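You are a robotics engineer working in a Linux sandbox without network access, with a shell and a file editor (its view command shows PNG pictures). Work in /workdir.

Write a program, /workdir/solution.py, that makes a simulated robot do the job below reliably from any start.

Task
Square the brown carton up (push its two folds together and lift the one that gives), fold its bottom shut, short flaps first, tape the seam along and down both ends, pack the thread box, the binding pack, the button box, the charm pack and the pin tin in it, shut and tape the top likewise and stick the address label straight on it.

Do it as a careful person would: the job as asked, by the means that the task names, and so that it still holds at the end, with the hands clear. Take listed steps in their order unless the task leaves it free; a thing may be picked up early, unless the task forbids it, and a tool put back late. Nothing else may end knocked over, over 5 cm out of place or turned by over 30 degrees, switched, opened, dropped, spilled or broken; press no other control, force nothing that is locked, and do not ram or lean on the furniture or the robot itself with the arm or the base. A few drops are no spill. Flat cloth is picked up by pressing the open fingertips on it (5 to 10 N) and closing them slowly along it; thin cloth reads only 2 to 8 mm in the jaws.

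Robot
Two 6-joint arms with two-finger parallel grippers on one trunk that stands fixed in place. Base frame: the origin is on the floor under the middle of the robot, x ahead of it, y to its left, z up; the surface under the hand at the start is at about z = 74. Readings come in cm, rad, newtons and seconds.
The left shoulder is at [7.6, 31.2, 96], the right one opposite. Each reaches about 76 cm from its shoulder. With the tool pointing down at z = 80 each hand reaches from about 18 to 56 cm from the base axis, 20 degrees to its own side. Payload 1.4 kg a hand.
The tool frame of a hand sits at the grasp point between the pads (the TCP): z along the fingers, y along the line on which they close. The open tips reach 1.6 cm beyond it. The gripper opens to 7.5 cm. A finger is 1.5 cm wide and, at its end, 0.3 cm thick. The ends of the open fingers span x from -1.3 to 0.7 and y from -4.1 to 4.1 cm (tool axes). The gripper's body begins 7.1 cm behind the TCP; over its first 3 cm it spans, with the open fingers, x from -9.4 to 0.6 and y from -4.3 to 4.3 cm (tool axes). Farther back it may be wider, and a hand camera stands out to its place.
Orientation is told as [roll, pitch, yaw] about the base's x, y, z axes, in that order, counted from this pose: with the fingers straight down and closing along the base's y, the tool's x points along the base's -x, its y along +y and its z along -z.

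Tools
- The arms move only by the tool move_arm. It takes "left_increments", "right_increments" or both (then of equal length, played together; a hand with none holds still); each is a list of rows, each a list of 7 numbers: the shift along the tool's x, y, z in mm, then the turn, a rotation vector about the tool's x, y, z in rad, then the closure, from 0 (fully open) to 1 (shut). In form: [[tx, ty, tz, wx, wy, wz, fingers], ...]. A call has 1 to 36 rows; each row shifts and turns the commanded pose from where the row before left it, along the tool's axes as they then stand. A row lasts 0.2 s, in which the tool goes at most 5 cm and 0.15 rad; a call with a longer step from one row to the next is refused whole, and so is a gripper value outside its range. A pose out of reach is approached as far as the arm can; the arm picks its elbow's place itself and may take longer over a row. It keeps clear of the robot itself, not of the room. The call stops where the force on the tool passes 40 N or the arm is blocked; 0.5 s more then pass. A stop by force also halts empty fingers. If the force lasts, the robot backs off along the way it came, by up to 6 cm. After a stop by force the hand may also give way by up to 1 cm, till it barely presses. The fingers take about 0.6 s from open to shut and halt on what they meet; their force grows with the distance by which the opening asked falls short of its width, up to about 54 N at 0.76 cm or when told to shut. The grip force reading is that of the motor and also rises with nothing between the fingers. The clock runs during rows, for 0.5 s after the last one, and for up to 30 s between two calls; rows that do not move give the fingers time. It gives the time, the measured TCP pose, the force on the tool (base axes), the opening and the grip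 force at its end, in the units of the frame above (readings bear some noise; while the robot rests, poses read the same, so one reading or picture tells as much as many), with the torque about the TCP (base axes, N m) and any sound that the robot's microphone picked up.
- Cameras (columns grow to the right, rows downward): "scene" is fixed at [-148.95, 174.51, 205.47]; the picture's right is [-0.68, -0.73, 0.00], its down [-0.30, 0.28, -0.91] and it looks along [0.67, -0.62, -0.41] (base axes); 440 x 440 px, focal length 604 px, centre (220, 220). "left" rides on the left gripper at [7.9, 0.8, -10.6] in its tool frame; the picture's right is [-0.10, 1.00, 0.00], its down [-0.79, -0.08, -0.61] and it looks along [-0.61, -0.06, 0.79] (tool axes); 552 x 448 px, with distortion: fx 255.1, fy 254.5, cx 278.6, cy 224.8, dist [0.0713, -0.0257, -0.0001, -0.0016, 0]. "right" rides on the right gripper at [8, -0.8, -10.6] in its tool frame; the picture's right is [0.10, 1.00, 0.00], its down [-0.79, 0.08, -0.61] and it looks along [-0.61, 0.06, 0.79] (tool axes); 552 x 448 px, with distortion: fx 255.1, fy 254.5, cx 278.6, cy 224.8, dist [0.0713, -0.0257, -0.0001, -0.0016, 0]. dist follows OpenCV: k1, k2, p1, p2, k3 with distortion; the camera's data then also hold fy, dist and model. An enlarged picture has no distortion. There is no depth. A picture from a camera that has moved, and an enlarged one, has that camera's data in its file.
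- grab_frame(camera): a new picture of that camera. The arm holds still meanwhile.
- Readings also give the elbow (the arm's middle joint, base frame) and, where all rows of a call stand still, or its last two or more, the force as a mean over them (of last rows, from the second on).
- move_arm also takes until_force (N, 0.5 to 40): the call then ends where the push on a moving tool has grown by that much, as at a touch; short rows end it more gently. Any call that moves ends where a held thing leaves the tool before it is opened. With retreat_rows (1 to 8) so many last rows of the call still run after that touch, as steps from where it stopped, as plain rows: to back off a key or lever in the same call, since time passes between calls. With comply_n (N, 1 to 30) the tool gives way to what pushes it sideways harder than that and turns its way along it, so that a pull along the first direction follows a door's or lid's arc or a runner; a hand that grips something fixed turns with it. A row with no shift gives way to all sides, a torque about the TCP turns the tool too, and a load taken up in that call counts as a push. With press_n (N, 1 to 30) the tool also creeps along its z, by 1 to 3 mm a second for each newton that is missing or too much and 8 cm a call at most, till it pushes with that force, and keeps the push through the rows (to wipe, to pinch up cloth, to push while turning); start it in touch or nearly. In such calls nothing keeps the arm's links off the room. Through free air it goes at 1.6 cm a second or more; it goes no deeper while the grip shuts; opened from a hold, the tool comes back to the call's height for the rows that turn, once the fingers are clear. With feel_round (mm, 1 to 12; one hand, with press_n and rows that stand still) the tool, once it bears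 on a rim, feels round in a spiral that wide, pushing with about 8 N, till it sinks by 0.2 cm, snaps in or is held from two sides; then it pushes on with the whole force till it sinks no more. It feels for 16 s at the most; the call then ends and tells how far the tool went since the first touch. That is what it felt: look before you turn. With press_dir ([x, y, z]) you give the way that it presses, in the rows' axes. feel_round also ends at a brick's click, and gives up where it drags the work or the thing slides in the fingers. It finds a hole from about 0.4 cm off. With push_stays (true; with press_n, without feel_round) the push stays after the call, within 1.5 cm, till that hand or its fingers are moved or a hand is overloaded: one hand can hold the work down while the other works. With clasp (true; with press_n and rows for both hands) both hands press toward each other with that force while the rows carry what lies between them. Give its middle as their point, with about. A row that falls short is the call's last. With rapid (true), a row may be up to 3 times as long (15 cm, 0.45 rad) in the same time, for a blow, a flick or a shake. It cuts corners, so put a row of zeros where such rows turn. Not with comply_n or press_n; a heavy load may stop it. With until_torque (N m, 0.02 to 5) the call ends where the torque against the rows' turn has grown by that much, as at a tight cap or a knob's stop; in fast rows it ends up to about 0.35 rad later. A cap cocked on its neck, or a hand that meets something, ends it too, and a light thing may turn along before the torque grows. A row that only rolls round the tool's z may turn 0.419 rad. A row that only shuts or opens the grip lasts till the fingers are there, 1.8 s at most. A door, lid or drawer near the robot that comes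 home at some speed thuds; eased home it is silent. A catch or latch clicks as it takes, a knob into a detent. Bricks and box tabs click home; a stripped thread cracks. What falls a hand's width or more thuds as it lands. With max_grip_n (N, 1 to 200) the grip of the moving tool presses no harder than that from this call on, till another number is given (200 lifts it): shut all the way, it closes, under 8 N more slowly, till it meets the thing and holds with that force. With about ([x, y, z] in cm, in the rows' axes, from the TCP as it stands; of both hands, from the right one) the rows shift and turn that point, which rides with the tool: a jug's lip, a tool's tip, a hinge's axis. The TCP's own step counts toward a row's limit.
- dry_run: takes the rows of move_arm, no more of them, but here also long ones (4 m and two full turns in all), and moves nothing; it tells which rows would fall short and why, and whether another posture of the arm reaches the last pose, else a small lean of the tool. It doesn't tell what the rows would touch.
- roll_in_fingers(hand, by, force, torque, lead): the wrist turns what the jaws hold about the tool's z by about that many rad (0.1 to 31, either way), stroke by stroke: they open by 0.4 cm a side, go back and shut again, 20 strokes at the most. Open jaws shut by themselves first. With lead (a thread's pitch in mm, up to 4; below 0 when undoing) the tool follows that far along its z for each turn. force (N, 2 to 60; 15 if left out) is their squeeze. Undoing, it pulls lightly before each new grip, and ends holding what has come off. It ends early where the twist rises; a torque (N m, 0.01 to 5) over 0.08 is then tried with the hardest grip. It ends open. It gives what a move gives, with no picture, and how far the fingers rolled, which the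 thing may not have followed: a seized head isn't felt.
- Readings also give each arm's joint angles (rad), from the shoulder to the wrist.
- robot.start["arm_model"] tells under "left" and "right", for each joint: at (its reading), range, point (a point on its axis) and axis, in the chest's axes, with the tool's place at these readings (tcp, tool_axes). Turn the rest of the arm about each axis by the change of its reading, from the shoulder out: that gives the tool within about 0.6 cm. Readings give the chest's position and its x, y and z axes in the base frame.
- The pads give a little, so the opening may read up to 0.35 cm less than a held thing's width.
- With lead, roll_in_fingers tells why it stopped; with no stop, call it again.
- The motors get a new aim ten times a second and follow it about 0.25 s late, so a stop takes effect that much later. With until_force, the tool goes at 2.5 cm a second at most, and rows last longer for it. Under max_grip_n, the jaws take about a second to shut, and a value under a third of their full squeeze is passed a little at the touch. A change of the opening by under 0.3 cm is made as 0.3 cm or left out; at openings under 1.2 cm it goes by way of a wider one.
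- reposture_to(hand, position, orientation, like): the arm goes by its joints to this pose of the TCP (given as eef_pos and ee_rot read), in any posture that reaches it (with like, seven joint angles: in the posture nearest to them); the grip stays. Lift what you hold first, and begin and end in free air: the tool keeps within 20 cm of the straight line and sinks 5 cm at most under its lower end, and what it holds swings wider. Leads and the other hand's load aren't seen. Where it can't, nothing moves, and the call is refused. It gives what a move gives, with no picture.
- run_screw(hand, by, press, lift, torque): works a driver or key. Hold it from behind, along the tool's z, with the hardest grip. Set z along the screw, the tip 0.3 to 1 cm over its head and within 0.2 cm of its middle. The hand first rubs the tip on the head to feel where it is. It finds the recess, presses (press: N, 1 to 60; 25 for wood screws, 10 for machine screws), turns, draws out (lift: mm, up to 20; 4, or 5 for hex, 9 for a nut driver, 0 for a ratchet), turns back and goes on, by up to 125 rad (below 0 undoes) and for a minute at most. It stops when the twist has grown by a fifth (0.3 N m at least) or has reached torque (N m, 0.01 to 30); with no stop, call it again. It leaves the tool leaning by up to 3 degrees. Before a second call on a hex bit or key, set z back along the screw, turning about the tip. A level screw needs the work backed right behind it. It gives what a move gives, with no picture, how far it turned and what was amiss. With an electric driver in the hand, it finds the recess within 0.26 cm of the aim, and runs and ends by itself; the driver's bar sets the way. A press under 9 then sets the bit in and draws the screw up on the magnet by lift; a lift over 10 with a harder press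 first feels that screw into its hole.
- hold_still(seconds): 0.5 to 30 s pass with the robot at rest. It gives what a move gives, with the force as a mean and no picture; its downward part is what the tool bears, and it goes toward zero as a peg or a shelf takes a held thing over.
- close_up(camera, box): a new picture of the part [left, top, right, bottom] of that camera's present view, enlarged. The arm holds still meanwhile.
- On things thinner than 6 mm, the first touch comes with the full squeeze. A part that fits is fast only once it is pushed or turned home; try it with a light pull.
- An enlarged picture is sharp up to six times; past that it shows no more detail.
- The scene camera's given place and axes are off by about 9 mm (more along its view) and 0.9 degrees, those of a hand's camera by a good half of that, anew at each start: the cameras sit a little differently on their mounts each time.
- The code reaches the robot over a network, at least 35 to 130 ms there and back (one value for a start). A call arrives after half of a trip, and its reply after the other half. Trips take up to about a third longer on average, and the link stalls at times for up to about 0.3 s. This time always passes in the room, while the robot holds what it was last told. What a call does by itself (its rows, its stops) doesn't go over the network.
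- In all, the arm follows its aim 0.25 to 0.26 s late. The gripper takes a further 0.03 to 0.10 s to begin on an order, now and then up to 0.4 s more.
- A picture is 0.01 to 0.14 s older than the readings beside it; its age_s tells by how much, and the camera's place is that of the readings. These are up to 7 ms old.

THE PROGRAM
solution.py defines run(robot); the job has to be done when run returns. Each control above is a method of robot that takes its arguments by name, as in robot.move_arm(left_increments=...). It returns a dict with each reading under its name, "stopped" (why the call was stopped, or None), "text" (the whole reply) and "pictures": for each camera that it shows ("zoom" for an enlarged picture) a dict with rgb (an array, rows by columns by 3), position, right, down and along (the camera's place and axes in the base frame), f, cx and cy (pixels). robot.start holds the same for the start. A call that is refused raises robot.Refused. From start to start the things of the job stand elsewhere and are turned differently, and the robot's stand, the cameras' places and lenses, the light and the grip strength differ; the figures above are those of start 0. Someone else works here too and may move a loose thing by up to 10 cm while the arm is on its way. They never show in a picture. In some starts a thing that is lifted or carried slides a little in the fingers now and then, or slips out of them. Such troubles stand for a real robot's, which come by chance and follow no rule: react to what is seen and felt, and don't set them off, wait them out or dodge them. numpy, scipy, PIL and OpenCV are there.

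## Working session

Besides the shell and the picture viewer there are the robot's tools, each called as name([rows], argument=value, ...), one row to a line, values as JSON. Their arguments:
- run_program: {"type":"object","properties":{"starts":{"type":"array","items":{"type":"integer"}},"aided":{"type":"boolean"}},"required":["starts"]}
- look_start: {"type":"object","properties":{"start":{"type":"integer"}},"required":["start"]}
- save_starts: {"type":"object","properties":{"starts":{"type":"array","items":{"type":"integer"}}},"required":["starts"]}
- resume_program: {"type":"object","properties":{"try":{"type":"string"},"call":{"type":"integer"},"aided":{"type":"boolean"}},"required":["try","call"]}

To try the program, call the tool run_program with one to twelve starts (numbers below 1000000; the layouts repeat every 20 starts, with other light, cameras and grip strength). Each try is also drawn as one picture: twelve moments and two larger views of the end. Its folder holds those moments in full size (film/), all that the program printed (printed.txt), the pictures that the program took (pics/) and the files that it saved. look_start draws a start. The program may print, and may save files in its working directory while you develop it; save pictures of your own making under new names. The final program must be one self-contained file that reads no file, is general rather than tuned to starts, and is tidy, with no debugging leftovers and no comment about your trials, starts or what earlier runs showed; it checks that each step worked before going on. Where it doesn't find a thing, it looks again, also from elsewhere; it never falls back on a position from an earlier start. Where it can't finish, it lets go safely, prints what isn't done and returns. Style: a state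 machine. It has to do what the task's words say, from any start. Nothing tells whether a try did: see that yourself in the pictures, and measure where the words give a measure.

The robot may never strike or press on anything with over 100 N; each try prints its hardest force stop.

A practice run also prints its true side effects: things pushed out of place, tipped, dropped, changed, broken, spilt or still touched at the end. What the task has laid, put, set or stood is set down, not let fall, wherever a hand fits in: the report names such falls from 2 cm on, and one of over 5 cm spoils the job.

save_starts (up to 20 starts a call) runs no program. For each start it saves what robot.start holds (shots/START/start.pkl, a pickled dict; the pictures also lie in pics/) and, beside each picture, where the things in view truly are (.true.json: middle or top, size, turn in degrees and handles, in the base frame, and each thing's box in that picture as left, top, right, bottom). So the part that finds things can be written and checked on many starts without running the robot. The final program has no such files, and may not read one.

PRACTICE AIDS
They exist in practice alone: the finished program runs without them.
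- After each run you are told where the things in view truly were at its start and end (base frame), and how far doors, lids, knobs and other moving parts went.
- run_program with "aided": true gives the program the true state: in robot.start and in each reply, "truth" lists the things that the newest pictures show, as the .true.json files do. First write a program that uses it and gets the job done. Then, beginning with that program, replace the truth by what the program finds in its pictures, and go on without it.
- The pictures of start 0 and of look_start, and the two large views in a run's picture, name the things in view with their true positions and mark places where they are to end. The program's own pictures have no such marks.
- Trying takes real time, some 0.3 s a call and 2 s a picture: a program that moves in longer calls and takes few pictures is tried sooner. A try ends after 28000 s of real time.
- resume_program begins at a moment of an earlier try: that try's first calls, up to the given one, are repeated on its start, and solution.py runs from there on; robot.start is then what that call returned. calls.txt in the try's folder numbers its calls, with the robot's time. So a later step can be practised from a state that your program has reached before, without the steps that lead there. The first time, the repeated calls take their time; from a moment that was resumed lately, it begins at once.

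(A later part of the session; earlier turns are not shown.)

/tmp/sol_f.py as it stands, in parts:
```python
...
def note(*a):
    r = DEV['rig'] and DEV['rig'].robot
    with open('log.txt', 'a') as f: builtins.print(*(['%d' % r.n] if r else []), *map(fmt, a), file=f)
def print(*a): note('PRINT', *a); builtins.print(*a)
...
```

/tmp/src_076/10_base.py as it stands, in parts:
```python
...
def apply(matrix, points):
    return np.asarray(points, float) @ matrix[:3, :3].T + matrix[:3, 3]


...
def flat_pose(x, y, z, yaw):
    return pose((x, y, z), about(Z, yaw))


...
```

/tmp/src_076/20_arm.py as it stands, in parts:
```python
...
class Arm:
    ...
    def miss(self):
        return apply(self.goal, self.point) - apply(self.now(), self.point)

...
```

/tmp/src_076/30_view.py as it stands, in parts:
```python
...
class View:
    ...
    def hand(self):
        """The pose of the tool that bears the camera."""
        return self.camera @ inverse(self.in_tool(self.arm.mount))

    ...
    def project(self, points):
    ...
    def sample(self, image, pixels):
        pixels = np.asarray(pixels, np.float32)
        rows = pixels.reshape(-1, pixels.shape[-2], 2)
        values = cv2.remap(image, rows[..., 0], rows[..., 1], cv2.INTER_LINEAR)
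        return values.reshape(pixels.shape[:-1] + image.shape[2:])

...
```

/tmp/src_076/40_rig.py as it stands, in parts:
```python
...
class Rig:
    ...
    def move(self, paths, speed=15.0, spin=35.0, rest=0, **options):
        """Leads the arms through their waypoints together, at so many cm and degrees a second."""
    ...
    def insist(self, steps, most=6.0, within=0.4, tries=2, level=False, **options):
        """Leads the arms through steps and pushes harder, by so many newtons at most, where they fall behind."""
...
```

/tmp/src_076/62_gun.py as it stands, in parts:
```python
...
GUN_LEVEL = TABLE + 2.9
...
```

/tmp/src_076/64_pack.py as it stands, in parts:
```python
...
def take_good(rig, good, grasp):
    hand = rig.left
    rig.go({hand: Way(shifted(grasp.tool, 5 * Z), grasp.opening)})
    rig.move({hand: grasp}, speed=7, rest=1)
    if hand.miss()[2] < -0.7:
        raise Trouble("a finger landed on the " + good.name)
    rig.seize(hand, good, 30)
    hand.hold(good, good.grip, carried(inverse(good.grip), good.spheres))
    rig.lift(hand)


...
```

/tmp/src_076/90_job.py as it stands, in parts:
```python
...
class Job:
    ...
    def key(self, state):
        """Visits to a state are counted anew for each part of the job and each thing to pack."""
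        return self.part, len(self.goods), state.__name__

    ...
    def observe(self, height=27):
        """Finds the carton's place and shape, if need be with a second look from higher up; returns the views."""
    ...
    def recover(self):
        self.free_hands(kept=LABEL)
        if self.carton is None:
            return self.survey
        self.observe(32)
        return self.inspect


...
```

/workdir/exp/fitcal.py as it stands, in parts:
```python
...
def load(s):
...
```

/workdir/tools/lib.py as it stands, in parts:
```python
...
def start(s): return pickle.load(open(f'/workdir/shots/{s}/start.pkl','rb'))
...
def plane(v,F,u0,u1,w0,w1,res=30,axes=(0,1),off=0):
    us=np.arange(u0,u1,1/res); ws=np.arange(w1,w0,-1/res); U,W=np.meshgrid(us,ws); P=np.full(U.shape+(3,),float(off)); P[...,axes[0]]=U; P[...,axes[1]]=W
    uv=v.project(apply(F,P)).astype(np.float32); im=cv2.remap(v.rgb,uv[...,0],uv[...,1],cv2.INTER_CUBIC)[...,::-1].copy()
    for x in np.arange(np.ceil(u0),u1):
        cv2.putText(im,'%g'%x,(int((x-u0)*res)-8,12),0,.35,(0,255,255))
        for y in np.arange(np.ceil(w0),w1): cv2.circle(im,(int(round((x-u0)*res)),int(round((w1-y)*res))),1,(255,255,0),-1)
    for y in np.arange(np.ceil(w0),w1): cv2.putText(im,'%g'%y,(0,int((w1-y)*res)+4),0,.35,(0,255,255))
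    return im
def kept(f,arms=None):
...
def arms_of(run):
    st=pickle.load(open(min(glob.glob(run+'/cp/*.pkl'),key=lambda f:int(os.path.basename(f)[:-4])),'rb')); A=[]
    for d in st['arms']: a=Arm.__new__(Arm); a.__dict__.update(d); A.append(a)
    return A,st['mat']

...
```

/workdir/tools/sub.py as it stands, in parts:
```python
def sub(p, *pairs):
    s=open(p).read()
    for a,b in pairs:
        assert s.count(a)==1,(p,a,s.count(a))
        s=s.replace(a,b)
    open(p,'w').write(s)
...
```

```bash
cd /workdir && python3 - <<'END'
exec(open('tools/sub.py').read())
sub('src/64_pack.py',("""    rig.move({hand: grasp}, speed=7, rest=1)
    if hand.miss()[2] < -0.7:""","""    rig.insist([{hand: grasp}], most=3, speed=7, rest=1)
    note("grasp", hand.miss(), hand.push)
    if hand.miss()[2] < -0.9:"""))
sub('src/90_job.py',("""        self.observe(32)
        return self.inspect
""","""        self.observe(32)
        return self.check_tape if self.visits[self.key(self.check_tape)] < len(self.strips) else self.inspect
"""))
END
cat > tools/margins.py <<'END'
import re,sys,glob,numpy as np
logs=[f for r in sys.argv[1:] for f in sorted(glob.glob('/workdir/runs/%s_start*/log.txt'%r))]
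def col(name,pat,fn=lambda m:float(m[1]),low=True,n=7):
    v=sorted(((fn(m),f.split('/')[-2][:3]+'_'+f.split('start')[-1].split('/')[0]+':'+m.string[m.string.rfind('\n',0,m.start())+1:].split()[0]) for f in logs for m in re.finditer(pat,open(f).read())),reverse=not low)
    print(name,len(v),'med %.2f'%np.median([a for a,_ in v]) if v else '',' '.join('%.2f@%s'%x for x in v[:n]))
col('carton q',r'carton \w+ .* q ([\d.]+)')
col('carton err',r'carton \w+ .* q 0\.[7-9]\d \| err \((\S+) (\S+) (\S+)\)',lambda m:np.hypot(float(m[1]),float(m[2])),False)
col('carton yaw err',r'carton \w+ .* q 0\.[7-9]\d \| err \((\S+) (\S+) (\S+)\)',lambda m:abs(float(m[3])),False)
col('gun share',r'find tape gun \(.*?\) \d+ ([\d.]+)')
col('label share',r'find address label \(.*?\) \d+ ([\d.]+)')
col('tape min',r'   tape ([-\d ]+)\n',lambda m:min([int(x) for x in m[1].split() if int(x)>=0] or [99]))
col('tape unseen',r'   tape ([-\d ]+)\n',lambda m:sum(int(x)<0 for x in m[1].split()),False)
col('roller miss',r'roll \((\S+) (\S+) \S+\) \((\S+) (\S+) (\S+)\)',lambda m:np.linalg.norm([float(m[1])-float(m[3]),float(m[4]),float(m[2])-float(m[5])]),False)
col('roller aside',r'roll \((\S+) (\S+) \S+\) \((\S+) (\S+) (\S+)\)',lambda m:abs(float(m[4])),False)
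col('shut',r' shut \(\S+ \S+ (\S+)\)')
col('cut',r' cut (\d+)',low=False)
col('down',r' down \(\S+ \S+ (\S+)\)')
col('grasp',r' grasp \(\S+ \S+ (\S+)\)')
col('flap open',r'\d flap ([\d.]+)')
col('patch gain',r'patch [a-z ]+ ([\d.]+) ([\d.]+)',lambda m:float(m[1])-float(m[2]))
END
python3 tools/margins.py 073 077; grep -h "find address\|label " runs/077_start43/log.txt | cut -c1-200; tail -12 exp/truth.py | cut -c1-250
```

```text
carton q 676 med 0.89 0.80@073_32:245 0.80@073_32:249 0.82@073_35:151 0.82@077_43:44 0.83@073_35:112 0.84@073_35:77 0.84@073_38:155
carton err 676 med 0.12 0.28@077_50:513 0.27@073_36:113 0.27@073_35:484 0.26@073_30:77 0.26@073_39:113 0.26@077_51:99 0.26@077_50:321
carton yaw err 676 med 0.31 1.23@073_35:112 1.17@073_35:99 1.08@073_35:151 1.05@073_30:99 1.02@073_30:77 1.01@073_30:153 0.99@073_35:77
gun share 195 med 0.82 0.01@073_37:290 0.02@073_37:334 0.02@073_37:360 0.03@073_37:246 0.03@073_37:268 0.10@073_37:336 0.16@073_37:250
label share 66 med 0.92 0.87@073_41:27 0.88@077_49:27 0.90@073_38:621 0.90@073_39:600 0.90@077_45:639 0.90@077_46:621 0.90@077_49:628
tape min 45 med 18.00 0.00@073_32:245 8.00@073_35:233 8.00@073_38:237 8.00@077_44:257 8.00@077_45:269 8.00@077_46:256 8.00@077_49:259
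tape unseen 45 med 0.00 0.00@077_53:591 0.00@077_53:231 0.00@077_52:577 0.00@077_52:231 0.00@077_51:589 0.00@077_51:223 0.00@077_50:595
roller miss 1104 med 0.58 10.84@073_32:173 8.88@073_32:170 3.66@073_32:176 2.75@073_34:537 1.77@073_33:523 1.57@073_32:190 1.50@077_47:216
roller aside 1104 med 0.10 1.34@073_32:173 0.80@073_32:176 0.74@077_44:237 0.69@073_32:170 0.67@077_45:249 0.66@073_31:219 0.65@077_50:217
shut 47 med 0.34 0.09@077_48:184 0.13@077_48:540 0.15@073_30:163 0.20@073_30:494 0.21@073_32:161 0.21@073_32:259 0.21@073_35:161
cut 47 med 52.00 72.00@073_32:230 52.00@077_53:576 52.00@077_53:216 52.00@077_52:562 52.00@077_52:216 52.00@077_51:574 52.00@077_51:206
down 114 med -0.19 -1.58@073_32:562 -1.12@073_32:461 -0.93@073_35:393 -0.88@077_50:421 -0.85@077_42:507 -0.84@073_36:412 -0.77@077_48:435
grasp 0  
flap open 104 med 0.26 0.24@073_33:262 0.24@073_33:411 0.25@073_30:104 0.25@073_30:260 0.25@073_30:409 0.25@073_30:68 0.25@073_34:258
patch gain 163 med 15.81 -0.25@073_32:617 4.75@073_38:361 4.88@077_47:362 5.44@077_49:366 5.44@077_51:330 5.75@073_35:335 5.75@077_46:363
27    find address label (59.87 -29.99 156.1) 542 0.94 0.99 0.99  err (0.06 0.06 0 0.11)
629 STATE 4 0 stick_label 1
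632    find address label (59.88 -30.01 155.9) 66 0.92 0.90 0.90  err (0.06 0.04 0 -0.06)
638 label 12 0.02
665    label (-0.01 0.48 -0.05) 1.91 (84.5 84.5)
665 STATE 4 0 check_label 1
671    find address label (41.49 -7.63 171.2) 132 0.92 0.95 0.95  err (-0.03 0.03 0.05 0.15)
    try: x = _in_hand(self, view, grip, *guess)
    finally: note = keepnote
    if self is not GUN or len(said) > 4:
        t = view.truth.get(self.name); F = view.hand() @ inverse(slid(grip, x)); keep('held', [view], name=self.name)
        note(*said, *(('| err', F[:3, 3] - t['centre'] - DEV['off'], np.degrees(np.arccos(F[2, 2])) - t['tilt']) if t else ()))
    return x
Thing.in_hand = in_hand
_press_label = press_label
def press_label(rig, frame):
    _press_label(rig, frame)
    if DRY: return
    shot('label', frame[:3, 3], 16); t = DEV['truth']['address label']; note('   label', apply(inverse(frame), t['centre'] + DEV['off']), wrap(t['yaw'] + 90 - heading(frame)), t['foot_top_z'])
```

```bash
cd /workdir && sed -n '/^class Thing/,$p' src/55_sight.py; sed -n '/^class Sight/,/def edges/p' src/55_sight.py; cat tools/kv.py | head -20; ls runs/073_start37/k | tr '\n' ' ' | cut -c1-600; grep -n "err.*true" runs/073_start37/log.txt | head -3 | cut -c1-200
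```

```text
class Thing:
    """Something that rests on a level surface: how it looks, and how high its frame lies."""
    name: str
    colours: dict
    shape: list         # the blocks that show in these colours, in its own frame
    level: float
    turns: int          # in how many ways it can be turned without a change
    width: float = 0.0  # between the jaws
    bulk: list = None   # the blocks that the arms keep clear of, if not those of its shape

    def blocks(self, frame):
        return [solid._replace(frame=frame @ solid.frame) for solid in self.shape]

    def cover(self, frame):
        return [solid._replace(frame=frame @ solid.frame) for solid in self.bulk or self.shape]

    def find(self, views, centre=(0, 0), reach=np.inf, screens=(), ground=0.0):
        """Its frame, or None if the views do not show it clearly."""
        def frame(place):
            return flat_pose(*place[:2], self.level + ground, place[2])

        def blocks(place):
            return self.blocks(frame(place))

        sight, hue = Sight(views, self.colours, screens), Sight(views, dict([*self.colours.items()][:1]), screens)
        radius = np.linalg.norm(outline(self.shape)[:, :2], axis=1).max()
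        step = np.clip(radius / 8, 0.5, 1)
        yaws = np.arange(0, 360 / self.turns, np.degrees(1.3 * step / radius))
        places = [sight.fit(blocks, place, (1, 1, 8 if len(yaws) > 2 else 0.01))
                  for place in sight.search(blocks((0, 0, 0)), centre, reach, yaws, step, 4)]
        places = [place for place in places if hue.filled(blocks(place)) > -0.85]
        if not places:
            return None
        place = max(places, key=lambda place: sight.match(blocks(place))[1] + 0.5 * sight.filled(blocks(place)))
        count, share = sight.match(blocks(place))
        note("   find", self.name, place, count, share, sight.filled(blocks(place)), hue.filled(blocks(place)))
        return frame(place) if count > 38 and share > 0.75 and share + sight.filled(blocks(place)) / 4 > 0.78 else None

    def in_hand(self, view, grip, guess=(0, 0, 0, 0, 0)):
        """How it has slid from a grip, as the view from that hand shows: about as guessed, or else swung far."""
        def blocks(values):
            return self.blocks(view.hand() @ inverse(slid(grip, values)))

        def fit(start):
            values = sight.fit(blocks, start, (0.4, 0.1, 0.08, 8, 1.5), (0.5, 0.35, 0.25, 0.15, 0.1, 0.07, 0.05), True)
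            return values, sight.match(blocks(values), 0.08, True)[1]

        sight = Sight([view], self.colours)
        values, share = fit(guess)
        others = [fit((0, 0, 0.7, degrees, 0)) for degrees in range(-70, 71, 10)] if share < 0.7 else []
        note("   in hand", self.name, values, share, *max(others, key=lambda fitted: fitted[1], default=()))
        return max([(values, share + 0.12)] + others, key=lambda fitted: fitted[1])[0]


def slant(view, plate):
    """The sine of the angle under which a view shows a plate; seen edge on, it would fit any edge behind it."""
    return abs(unit(apply(inverse(plate.frame), view.eye))[2])


def fit_carton(sight, guess, reach, turn_by):
    """The carton that is most like a guess and fits the views, and the share of its outline that lies on edges."""
    def carton(values):
        return guess.but(place=values[:3], shear=values[3], flaps=values[4:])

    def blocks(values):
        return carton(values).blocks()

    yaws = guess.place[2] + np.arange(-turn_by, turn_by + 1, 4)
    found = sight.search(guess.but(place=(0, 0, 0)).blocks(), guess.place, reach, yaws, 1.0, 2)
    spread = (1.5, 1.5, 6, 0.02 if guess.shear > 80 else 6, *[0.01] * 4)
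    fits = [sight.fit(blocks, np.r_[place, guess.shear, guess.flaps], spread, (1.2, 0.9, 0.7, 0.5, 0.35, 0.25, 0.15))
            for place in (*found, guess.place)]
    values = max(fits, key=lambda values: sight.match(blocks(values))[1])
    free_edge = np.concatenate([np.where(form(solid)[3][:, 0] == 1, index, -1) for index, solid in enumerate(guess.blocks())])
    if not guess.lying and guess.flaps[2] < 80:
        for flap in (2, 3, 0, 1):
            def merit(degrees):
                bent = blocks(np.where(np.arange(8) == 4 + flap, degrees, values))
                edges = sum((strength - 0.4).sum() * min(1, slant(view, bent[4 + flap]) / 0.25)
                            for view, _, _, _, strength, _ in sight.edges(bent, 0.2, free_edge == 4 + flap))
                return edges + 12 * sight.filled([bent[4 + flap]]) - 0.02 * abs(degrees - guess.flaps[flap])
            values[4 + flap] = max(np.arange(-9, 112, 4), key=merit)
        spread = (*spread[:4], 3, 3, 3, 3)
    values = sight.fit(blocks, values, spread, (0.2, 0.12, 0.1), True)
    return carton(values), sight.match(blocks(values))[1]
class Sight:
    """Looks for things of certain colours in a few views."""

    STEPS = np.linspace(-3, 3, 25)

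    def __init__(self, views, colours, screens=()):
        self.views, self.screens = views, screens
        self.shares = [view.share(colours) for view in views]

    def votes(self, points):
        """For each view 1 where a point shows in the colours, -1 where it does not, and 0 where it is out of sight."""
        votes = []
        for view, share in zip(self.views, self.shares):
            pixels = view.project(points)
            votes.append(view.sample(view.clear * (2 * share - 1), pixels))
        return np.array(votes)

    def search(self, blocks, centre, reach, yaws, step, count):
        """Some places (x, y, yaw) where much of a shape shows in the colours and little of the ground round it."""
        skin = []
        for solid in blocks:
            points = form(solid)[2] * (1 - np.minimum(0.5 * step / solid.half, 1))
            chosen = np.random.default_rng(0).integers(len(points), size=40 + 100 // len(blocks) ** 2)
            skin.extend(apply(solid.frame, points[chosen]))
        skin = np.array(skin)
        angles = np.radians(np.arange(0, 360, 6))
        directions = np.c_[np.cos(angles), np.sin(angles), 0 * angles]
        foot = skin[skin[:, 2] < skin[:, 2].min() + 1.5]
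        middle = foot.mean(0)
        spokes = (((foot - middle) @ directions.T).max(0) + 2 * step) / np.maximum(directions @ directions.T, 1e-3)
        ring = middle + directions * spokes.min(1, keepdims=True)
        ring[:, 2] = outline(blocks)[:, 2].min()
        points = np.vstack([skin, ring]) / step
        levels, layer = np.unique(np.round(points[:, 2]), return_inverse=True)
        low, high = np.clip([np.subtract(centre[:2], reach), np.add(centre[:2], reach)], *WORK_AREA)
        size, rim = ((high - low) / step).astype(int) + 1, int(np.linalg.norm(points[:, :2], axis=1).max()) + 2
        ticks = [start + np.arange(-rim, length + rim) * step for start, length in zip(low, size)]
        grid = np.meshgrid(levels * step, *ticks, indexing="ij")
        votes = self.votes(np.stack(grid, -1)[..., [1, 2, 0]])
        filled = votes.sum(0) / (np.abs(votes).sum(0) + 0.5)
        free = np.maximum(-votes.min(0), -filled)
        scores = []
        for yaw in yaws:
            cells = np.round(points @ about(Z, yaw).T).astype(int) + rim
            parts = [(filled if index < len(skin) else free)[level, x:x + size[0], y:y + size[1]]
                     for index, (level, (x, y, _)) in enumerate(zip(layer, cells))]
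            scores.append(sum(parts[:len(skin)]) / len(skin) + 0.3 * sum(parts[len(skin):]) / len(ring))
        scores, places = np.array(scores), []
        for _ in range(count):
            turned, x, y = np.unravel_index(scores.argmax(), scores.shape)
            places.append(np.array([low[0] + x * step, low[1] + y * step, yaws[turned]]))
            scores[max(turned - 2, 0):turned + 3, max(x - 2, 0):x + 3, max(y - 2, 0):y + 3] = -np.inf
        return places

    def filled(self, blocks):
        """How far the inside of a shape shows in the colours, from -1 to 1."""
        points = np.vstack([apply(solid.frame, 0.85 * form(solid)[2]) for solid in blocks])
        votes = self.votes(points) * [~hidden(view.eye, points, self.screens) for view in self.views]
        return votes.sum() / (np.abs(votes).sum() + 0.1 * len(points))

    def edges(self, blocks, scale, only=None):
# kv.py cols scale files[:index] -> v/a.png
exec(open('/workdir/tools/lib.py').read())
cols,sc=int(sys.argv[1]),float(sys.argv[2]); ims=[]
for a in sys.argv[3:]:
    f,_,i=a.partition(':'); V=kept(f)['views']
    for k,v in enumerate(V):
        if i and str(k) not in i.split(','): continue
        im=cv2.resize(v.rgb[:380,:,::-1],None,fx=sc,fy=sc,interpolation=cv2.INTER_AREA); cv2.putText(im,'%s %s:%d'%(f.split('/')[-3][4:],os.path.basename(f)[:-4],k),(2,10),0,.38,(0,255,255)); ims.append(im)
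ims+=[ims[0]*0]*(-len(ims)%cols)
cv2.imwrite('/workdir/v/a.png',np.vstack([np.hstack(ims[i:i+cols]) for i in range(0,len(ims),cols)]))
027_carton.pkl 027_survey.pkl 029_find.pkl 044_carton.pkl 062_carton.pkl 077_carton.pkl 099_carton.pkl 113_carton.pkl 152_carton.pkl 154_find.pkl 236_carton.pkl 240_carton.pkl 242_find.pkl 244_find.pkl 246_find.pkl 248_find.pkl 250_find.pkl 258_carton.pkl 262_carton.pkl 264_find.pkl 266_find.pkl 268_find.pkl 270_find.pkl 272_find.pkl 280_carton.pkl 284_carton.pkl 286_find.pkl 288_find.pkl 290_find.pkl 292_find.pkl 294_find.pkl 302_carton.pkl 306_carton.pkl 308_find.pkl 310_find.pkl 312_find.pkl 314_find.pkl 316_find.pkl 324_carton.pkl 328_carton.pkl 330_find.pkl 332_find.pkl 334_find.pkl 336_f
8:29    find tape gun (46.33 -46.69 360.4) 117 0.78 0.80 -0.30  err (0.38 0.05 0 0.39) true (44.9 -47 76.9) 0.00 tilt 0
92:242    find tape gun (30.02 -42.69 173) 45 0.37 0.10 -0.48 NONE err None true (41.3 -49.6 76.7) 141.00 tilt 176
93:244    find tape gun (50.58 -54.68 334.8) 124 0.30 -0.47 -0.53 NONE err None true (41.3 -49.6 76.7) 141.00 tilt 176
```

```bash
cd /workdir && python3 tools/kv.py 2 1 runs/073_start37/k/242_find.pkl runs/073_start37/k/244_find.pkl runs/073_start37/k/154_find.pkl runs/073_start37/k/029_find.pkl; python3 -c "
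import pickle,numpy as np
s=pickle.load(open('shots/0/start.pkl','rb')); print(np.round(s['arm_model']['right']['range'],2).tolist())"
```

```text
[[-2.58, 3.02], [-1.54, 2.06], [0.0, 0.0], [0.03, 3.05], [-1.54, 1.54], [0.03, 3.11], [-2.06, 2.06]]
```

View /workdir/v/a.png

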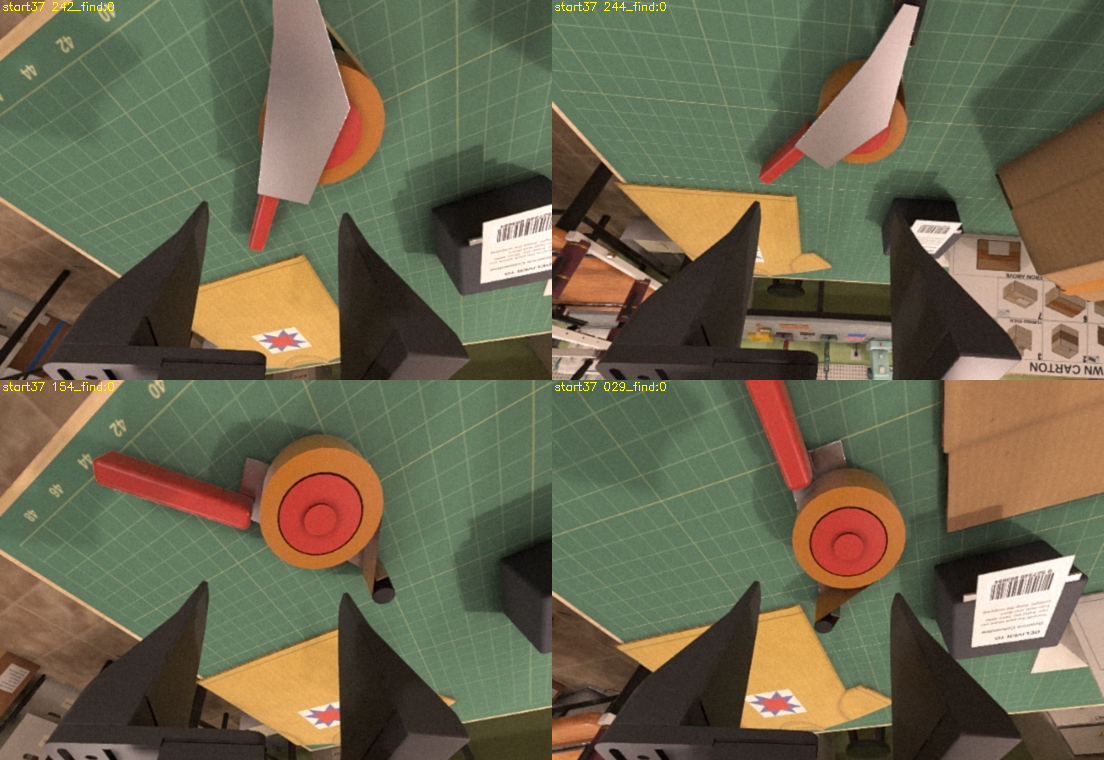

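```bash
cd /workdir && cat tools/lib.py | cut -c1-220 | head -40; sed -n '/^class View/,/^class Calib/p' src/30_view.py | grep -n "def \|^[A-Z_]* =" ; sed -n '1,/^class View/p' src/30_view.py; sed -n '/def tones/,/def clear/p;/def share/,/^$/p' src/30_view.py
```

```text
import glob,pickle,sys,os,time,json
for _f in sorted(glob.glob('/workdir/src/*.py')): exec(compile(open(_f).read(),_f,'exec'))
np.set_printoptions(precision=2,suppress=True,linewidth=220)
def start(s): return pickle.load(open(f'/workdir/shots/{s}/start.pkl','rb'))
def loadview(f):
    v=View.__new__(View); v.__dict__.update(pickle.load(open(f,'rb'))); return v
def ortho(v,x0,x1,y0,y1,z,res=30,grid=1):
    xs=np.arange(x0,x1,1/res); ys=np.arange(y1,y0,-1/res); P=np.stack([*np.meshgrid(xs,ys),np.full((len(ys),len(xs)),z)],-1)
    uv=v.project(P).astype(np.float32); im=cv2.remap(v.rgb,uv[...,0],uv[...,1],cv2.INTER_CUBIC)[...,::-1].copy()
    for x in np.arange(np.ceil(x0),x1,grid):
        cv2.putText(im,'%g'%x,(int((x-x0)*res)-8,12),0,.35,(0,255,255))
        for y in np.arange(np.ceil(y0),y1,grid): cv2.circle(im,(int(round((x-x0)*res)),int(round((y1-y)*res))),1,(0,255,255),-1)
    for y in np.arange(np.ceil(y0),y1,grid): cv2.putText(im,'%g'%y,(0,int((y1-y)*res)+4),0,.35,(0,255,255))
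    return im
def lastrun(): return max(glob.glob('/workdir/runs/*/'),key=os.path.getmtime)
def probe(arm,tool,op=0,blocks=()):
    q,m=arm.solve(tool); S=body(arm,tool,op)
    return f'{arm.name[0]} q{q} m{m:.2f}'+('' if S is None else f' furn {distance_to_blocks(S,FURNITURE):.1f}'+''.join(f' {distance_to_blocks(S,b):.1f}' for b in blocks))
def plane(v,F,u0,u1,w0,w1,res=30,axes=(0,1),off=0):
    us=np.arange(u0,u1,1/res); ws=np.arange(w1,w0,-1/res); U,W=np.meshgrid(us,ws); P=np.full(U.shape+(3,),float(off)); P[...,axes[0]]=U; P[...,axes[1]]=W
    uv=v.project(apply(F,P)).astype(np.float32); im=cv2.remap(v.rgb,uv[...,0],uv[...,1],cv2.INTER_CUBIC)[...,::-1].copy()
    for x in np.arange(np.ceil(u0),u1):
        cv2.putText(im,'%g'%x,(int((x-u0)*res)-8,12),0,.35,(0,255,255))
        for y in np.arange(np.ceil(w0),w1): cv2.circle(im,(int(round((x-u0)*res)),int(round((w1-y)*res))),1,(255,255,0),-1)
    for y in np.arange(np.ceil(w0),w1): cv2.putText(im,'%g'%y,(0,int((w1-y)*res)+4),0,.35,(0,255,255))
    return im
def kept(f,arms=None):
    d=pickle.load(open(f,'rb')); out=[]
    for e in d['views']:
        v=View.__new__(View); v.__dict__.update(e); v.rgb=cv2.imdecode(v.png,1)
        if arms:
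            v.arm=arms[0 if v.side>0 else 1]
            if hasattr(v.arm,'cal'): v.arm.cal.refresh(v)
        out.append(v)
    d['views']=out; return d
def arms_of(run):
    st=pickle.load(open(min(glob.glob(run+'/cp/*.pkl'),key=lambda f:int(os.path.basename(f)[:-4])),'rb')); A=[]
    for d in st['arms']: a=Arm.__new__(Arm); a.__dict__.update(d); A.append(a)
    return A,st['mat']

4:    def __init__(self, picture):
15:    def eye(self):
18:    def in_tool(self, error):
22:    def hand(self):
26:    def own_rays(self, pixels):
32:    def on_level(self, pixels, height):
37:    def project(self, points):
48:    def sample(self, image, pixels):
55:    def tones(self):
61:    def share(self, colours):
73:    def clear(self):
85:    def mat(self):
91:    def grid_ridges(self):
111:def fit_grid(ridges, guess, focal, yaw=None, span=2.5):

# ---------------------------------------------------------------- pictures

# The materials' hues as logarithms of red to green and blue to green, in white light.
MAT_TONE = np.array([-0.29, 0.0, -0.15])
PALETTE = (("mat", -0.29, -0.15), ("mat", -0.14, -0.2), ("card", 0.22, -0.28), ("wood", 0.12, -0.16),
           ("tape", 0.42, -0.62), ("red", 0.7, -0.02), ("red", 1.1, 0.05), ("pink", 0.42, 0.22),
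           ("yellow", 0.08, -0.5), ("yellow", 0.18, -0.95), ("green", -0.45, -0.48), ("blue", -0.35, 0.45),
           ("grey", 0.0, 0.0))


class View:
    def tones(self):
        """Hue, and brightness compared with the mat's, free of the camera's colour cast."""
        logs = np.log((cv2.GaussianBlur(self.rgb.astype(np.float32), (0, 0), 0.8) + 12) / (self.arm.mat_colour + 12))
        red, green, blue = cv2.split(logs + MAT_TONE)
        return np.dstack([red - green, blue - green, logs.mean(2)]).astype(np.float32)

    def share(self, colours):
    def share(self, colours):
        """How far each pixel has one of the colours, which come with their weights."""
        """How far each pixel has one of the colours, which come with their weights."""
        squares = np.array([(self.tones[..., 0] - u) ** 2 + (self.tones[..., 1] - v) ** 2 for _, u, v in PALETTE])
        squares = np.array([(self.tones[..., 0] - u) ** 2 + (self.tones[..., 1] - v) ** 2 for _, u, v in PALETTE])
        likeness = np.exp((squares.min(0) - squares) / 0.012)
        likeness = np.exp((squares.min(0) - squares) / 0.012)
        likeness /= likeness.sum(0)
        likeness /= likeness.sum(0)
        total = np.tensordot([colours.get(name, 0.0) for name, _, _ in PALETTE], likeness, 1)
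        total = np.tensordot([colours.get(name, 0.0) for name, _, _ in PALETTE], likeness, 1)
        light = np.clip((self.tones[..., 2] + 0.15) / 0.4, 0, 1)
        light = np.clip((self.tones[..., 2] + 0.15) / 0.4, 0, 1)
        total += colours.get("white", 0.0) * light * likeness[-1]
        total += colours.get("white", 0.0) * light * likeness[-1]
        total += colours.get("light green", 0.0) * np.clip(self.tones[..., 2] / 0.25 - 0.4, 0, 1) * likeness[:2].sum(0)
        total += colours.get("light green", 0.0) * np.clip(self.tones[..., 2] / 0.25 - 0.4, 0, 1) * likeness[:2].sum(0)
        return total.astype(np.float32)
        return total.astype(np.float32)


    @cached_property
    def clear(self):
```

```bash
cd /workdir && cat > /tmp/f1.py <<'END'
exec(open('/workdir/tools/lib.py').read())
R='/workdir/runs/073_start37'; A,mat=arms_of(R); ims=[]
st=pickle.load(open(R+'/cp/240.pkl','rb')); off=st['off']; print(off)
for n in (244,246):
    v=kept(R+'/k/%d_find.pkl'%n,A)['views'][0]; t=v.truth['red tape gun']
    if n==244: print(t)
    F=flat_pose(*(np.array(t['centre'])+off)[:2],GUN_LEVEL,141)
    ims.append(plane(v,F,-18,18,-8,9,res=28,off=2.75))
    P=apply(F,[(x,y,2.75) for x,y in ((-3,0),(0,1),(4,1),(8,3),(12,4))]); print(v.sample(v.tones,v.project(P)))
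cv2.imwrite('/workdir/v/a.png',np.vstack(ims))
END
python3 /tmp/f1.py
```

```text
[1.05 0.26 0.  ]
{'name': 'red tape gun', 'centre': [41.3, -49.6, 76.7], 'size': [30.7, 12.5, 5.8], 'yaw': 141.0, 'tilt': 176, 'foot_top_z': [72.7, 80.8], 'handles': [[47.4, -56.8, 76.1]]}
[[ 0.06 -0.03  0.16]
 [ 0.05 -0.03  0.19]
 [ 0.06 -0.01  0.33]
 [ 0.06  0.01  0.43]
 [ 0.05  0.02  0.55]]
[[0.05 0.02 0.34]
 [0.04 0.01 0.33]
 [0.04 0.01 0.2 ]
 [0.07 0.03 0.09]
 [0.   0.   0.  ]]
```

View /workdir/v/a.png

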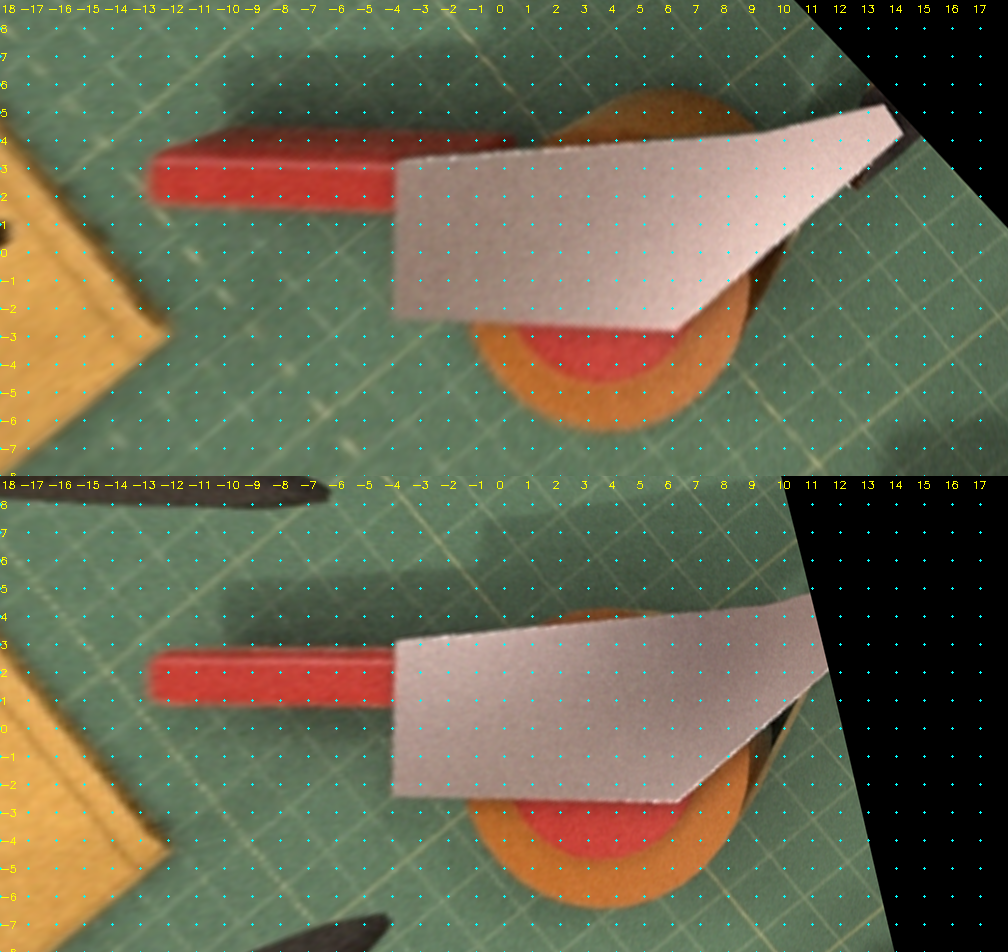

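```bash
cd /workdir && sed -n '1,/^class Sight/p' src/55_sight.py | head -70; sed -n '/def edges/,/^@dataclass/p' src/55_sight.py; sed -n '/^def draw/,/^def sheet/p' tools/lib.py | cut -c1-200
```

```text
# ---------------------------------------------------------------- fitting shapes to pictures

WORK_AREA = ((25, -66), (65, 45))   # corners of the part of the mat where things can lie


@lru_cache(maxsize=None)
def prism(half, sides):
    """A block's faces (normal, distance) and points on its edges, each with the two faces that meet there."""
    angles = np.arange(sides) * 2 * np.pi / sides
    normals = np.vstack([np.c_[np.cos(angles), np.sin(angles), 0 * angles], Z, -Z])
    distances = np.linalg.norm(normals * half, axis=1)
    corners = np.c_[np.cos(angles + np.pi / sides), np.sin(angles + np.pi / sides), 0 * angles]
    corners *= np.array(half) / np.cos(np.pi / sides)
    spacing, up, points, faces = max(0.4, max(half) / 10), half[2] * Z, [], []
    for side, corner in enumerate(corners):
        for start, end, other in ((corner - up, corner + up, (side + 1) % sides),
                                  (corners[side - 1] + up, corner + up, sides),
                                  (corners[side - 1] - up, corner - up, sides + 1)):
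            count = int(np.linalg.norm(end - start) / spacing + 0.5)
            points += [mix(start, end, (index + 0.5) / count) for index in range(count)]
            faces += [(side, other)] * count
    return normals, distances, np.array(points), np.array(faces)


def form(solid):
    return prism(tuple(solid.half), solid.sides)


def outline(blocks):
    return np.vstack([apply(solid.frame, form(solid)[2]) for solid in blocks])


def hidden(eye, points, blocks):
    """Which points lie behind or within a block."""
    covered = np.zeros(len(points), bool)
    for solid in blocks:
        normals, distances = form(solid)[:2]
        back = inverse(solid.frame)
        start = normals @ apply(back, eye) - distances + 0.03
        rates = apply(back, points) @ normals.T - distances + 0.03 - start + 1e-9
        crossings = -start / rates
        enters, leaves = np.where(rates < 0, crossings, 0).max(1), np.where(rates > 0, crossings, 1).min(1)
        covered |= enters < leaves
    return covered


def contour(view, blocks, screens=()):
    """Which points of the outline show as a block's border, their outward normals in the picture,
    and whether they border the whole shape."""
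    borders, outward, lengthwise = [], [], []
    for solid in blocks:
        normals, distances, _, faces = form(solid)
        facing = normals @ apply(inverse(solid.frame), view.eye) > distances
        first, second = normals[faces.T] @ solid.frame[:3, :3].T
        borders.append(facing[faces[:, 0]] != facing[faces[:, 1]])
        outward.append(first + second)
        lengthwise.append(unit(np.cross(first, second)))
    points, outward, lengthwise = outline(blocks), np.vstack(outward), np.vstack(lengthwise)
    shown = np.flatnonzero(np.concatenate(borders) & (view.sample(view.clear, view.project(points)) > 0.99))
    shown = shown[~hidden(view.eye, points[shown], [*blocks, *screens])]
    points = points[shown]
    aside = unit(np.cross(points - view.eye, lengthwise[shown]))
    aside *= np.sign((aside * outward[shown]).sum(1, keepdims=True))
    pixels, beside, ahead = (view.project(points + 0.05 * step) for step in (0, aside, lengthwise[shown]))
    normals = unit((ahead - pixels)[:, ::-1] * (1, -1) + 1e-9)
    normals *= np.sign(((beside - pixels) * normals).sum(1, keepdims=True))
    return shown, normals, ~hidden(view.eye, mix(view.eye, points + 0.3 * aside, 3), blocks)

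    def edges(self, blocks, scale, only=None):
        """For each view, the edges next to the outer outline, or to chosen points of it (True: to all)."""
        points, found = outline(blocks), []
        for view, share in zip(self.views, self.shares):
            shown, normals, outer = contour(view, blocks, self.screens)
            used = outer if only is None else np.broadcast_to(only, len(points))[shown]
            if not used.any():
                continue
            shown, normals, outer = shown[used], normals[used], outer[used]
            pixels = view.project(points[shown])
            width = np.maximum(scale * view.focal[0] / np.linalg.norm(points[shown] - view.eye, axis=1), 1.5)
            line = pixels[:, None] + (width[:, None] * self.STEPS)[..., None] * normals[:, None]
            layers = np.dstack([view.tones, share])
            change = view.sample(layers, line + normals[:, None]) - view.sample(layers, line - normals[:, None])
            signal = 1.5 * np.linalg.norm(change[..., :3], axis=2) + outer[:, None] * np.maximum(-change[..., 3], 0)
            signal *= (view.sample(view.clear, line) > 0.99) * np.exp(-self.STEPS ** 2 / 4)
            weights = signal ** 4 + 1e-12
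            targets = pixels + (weights @ self.STEPS / weights.sum(1) * width)[:, None] * normals
            found.append((view, shown, normals, targets, 1 - 1 / (1 + (signal.max(1) / 0.3) ** 2), width))
        return found

    def match(self, blocks, scale=0.12, only=None):
        """How many points of the outline show, and the share of them that lie on edges."""
        strengths = np.concatenate([[], *(edge[4] for edge in self.edges(blocks, scale, only))])
        return len(strengths), strengths.sum() / (len(strengths) + 3)

    def fit(self, shape, values, spread, scales=(0.6, 0.4, 0.3, 0.2, 0.15, 0.1, 0.1), only=None):
        """Changes the values of a shape till its outline lies on the pictures' edges."""
        first, values, spread = np.array(values, float), np.array(values, float), np.array(spread, float)
        for scale in scales:
            nudged = np.array([outline(shape(values + 0.01 * step)) for step in (0 * spread, *np.diag(spread))])
            normal, pull = np.eye(len(values)), (first - values) / spread
            for view, shown, normals, targets, strength, width in self.edges(shape(values), scale, only):
                misses = ((targets - view.project(nudged[:, shown])) * normals).sum(2) / width
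                slopes = (misses[0] - misses[1:]) / 0.01
                weighted = slopes * strength / (1 + misses[0] ** 2)
                normal, pull = normal + weighted @ slopes.T, pull + weighted @ misses[0]
            values = values + np.linalg.solve(normal, pull) * spread
        return values


# ---------------------------------------------------------------- finding things

BROWN = {"card": 1.0, "tape": 1.0, "yellow": 0.7, "wood": 0.5}


def slid(grip, values):
    """What becomes of a grip if the thing shifts (x, y, z) and turns (degrees about y, z) in the tool's axes."""
    return grip @ inverse(tool_at(PAD + values[:3], about(Y, values[3]) @ about(Z, values[4]), PAD))


@dataclass(eq=False)
def draw(v,blocks,sc=1,col=(0,0,255)):
    im=cv2.resize(v.rgb[...,::-1],None,fx=sc,fy=sc,interpolation=cv2.INTER_CUBIC); P=contour(v,blocks)[0]
    for p in (v.project(outline(blocks)[P])+.5)*sc: cv2.circle(im,(int(p[0]),int(p[1])),1,col,-1)
    return im
def sheet(ims,cols,f='/workdir/v/a.png'):
```

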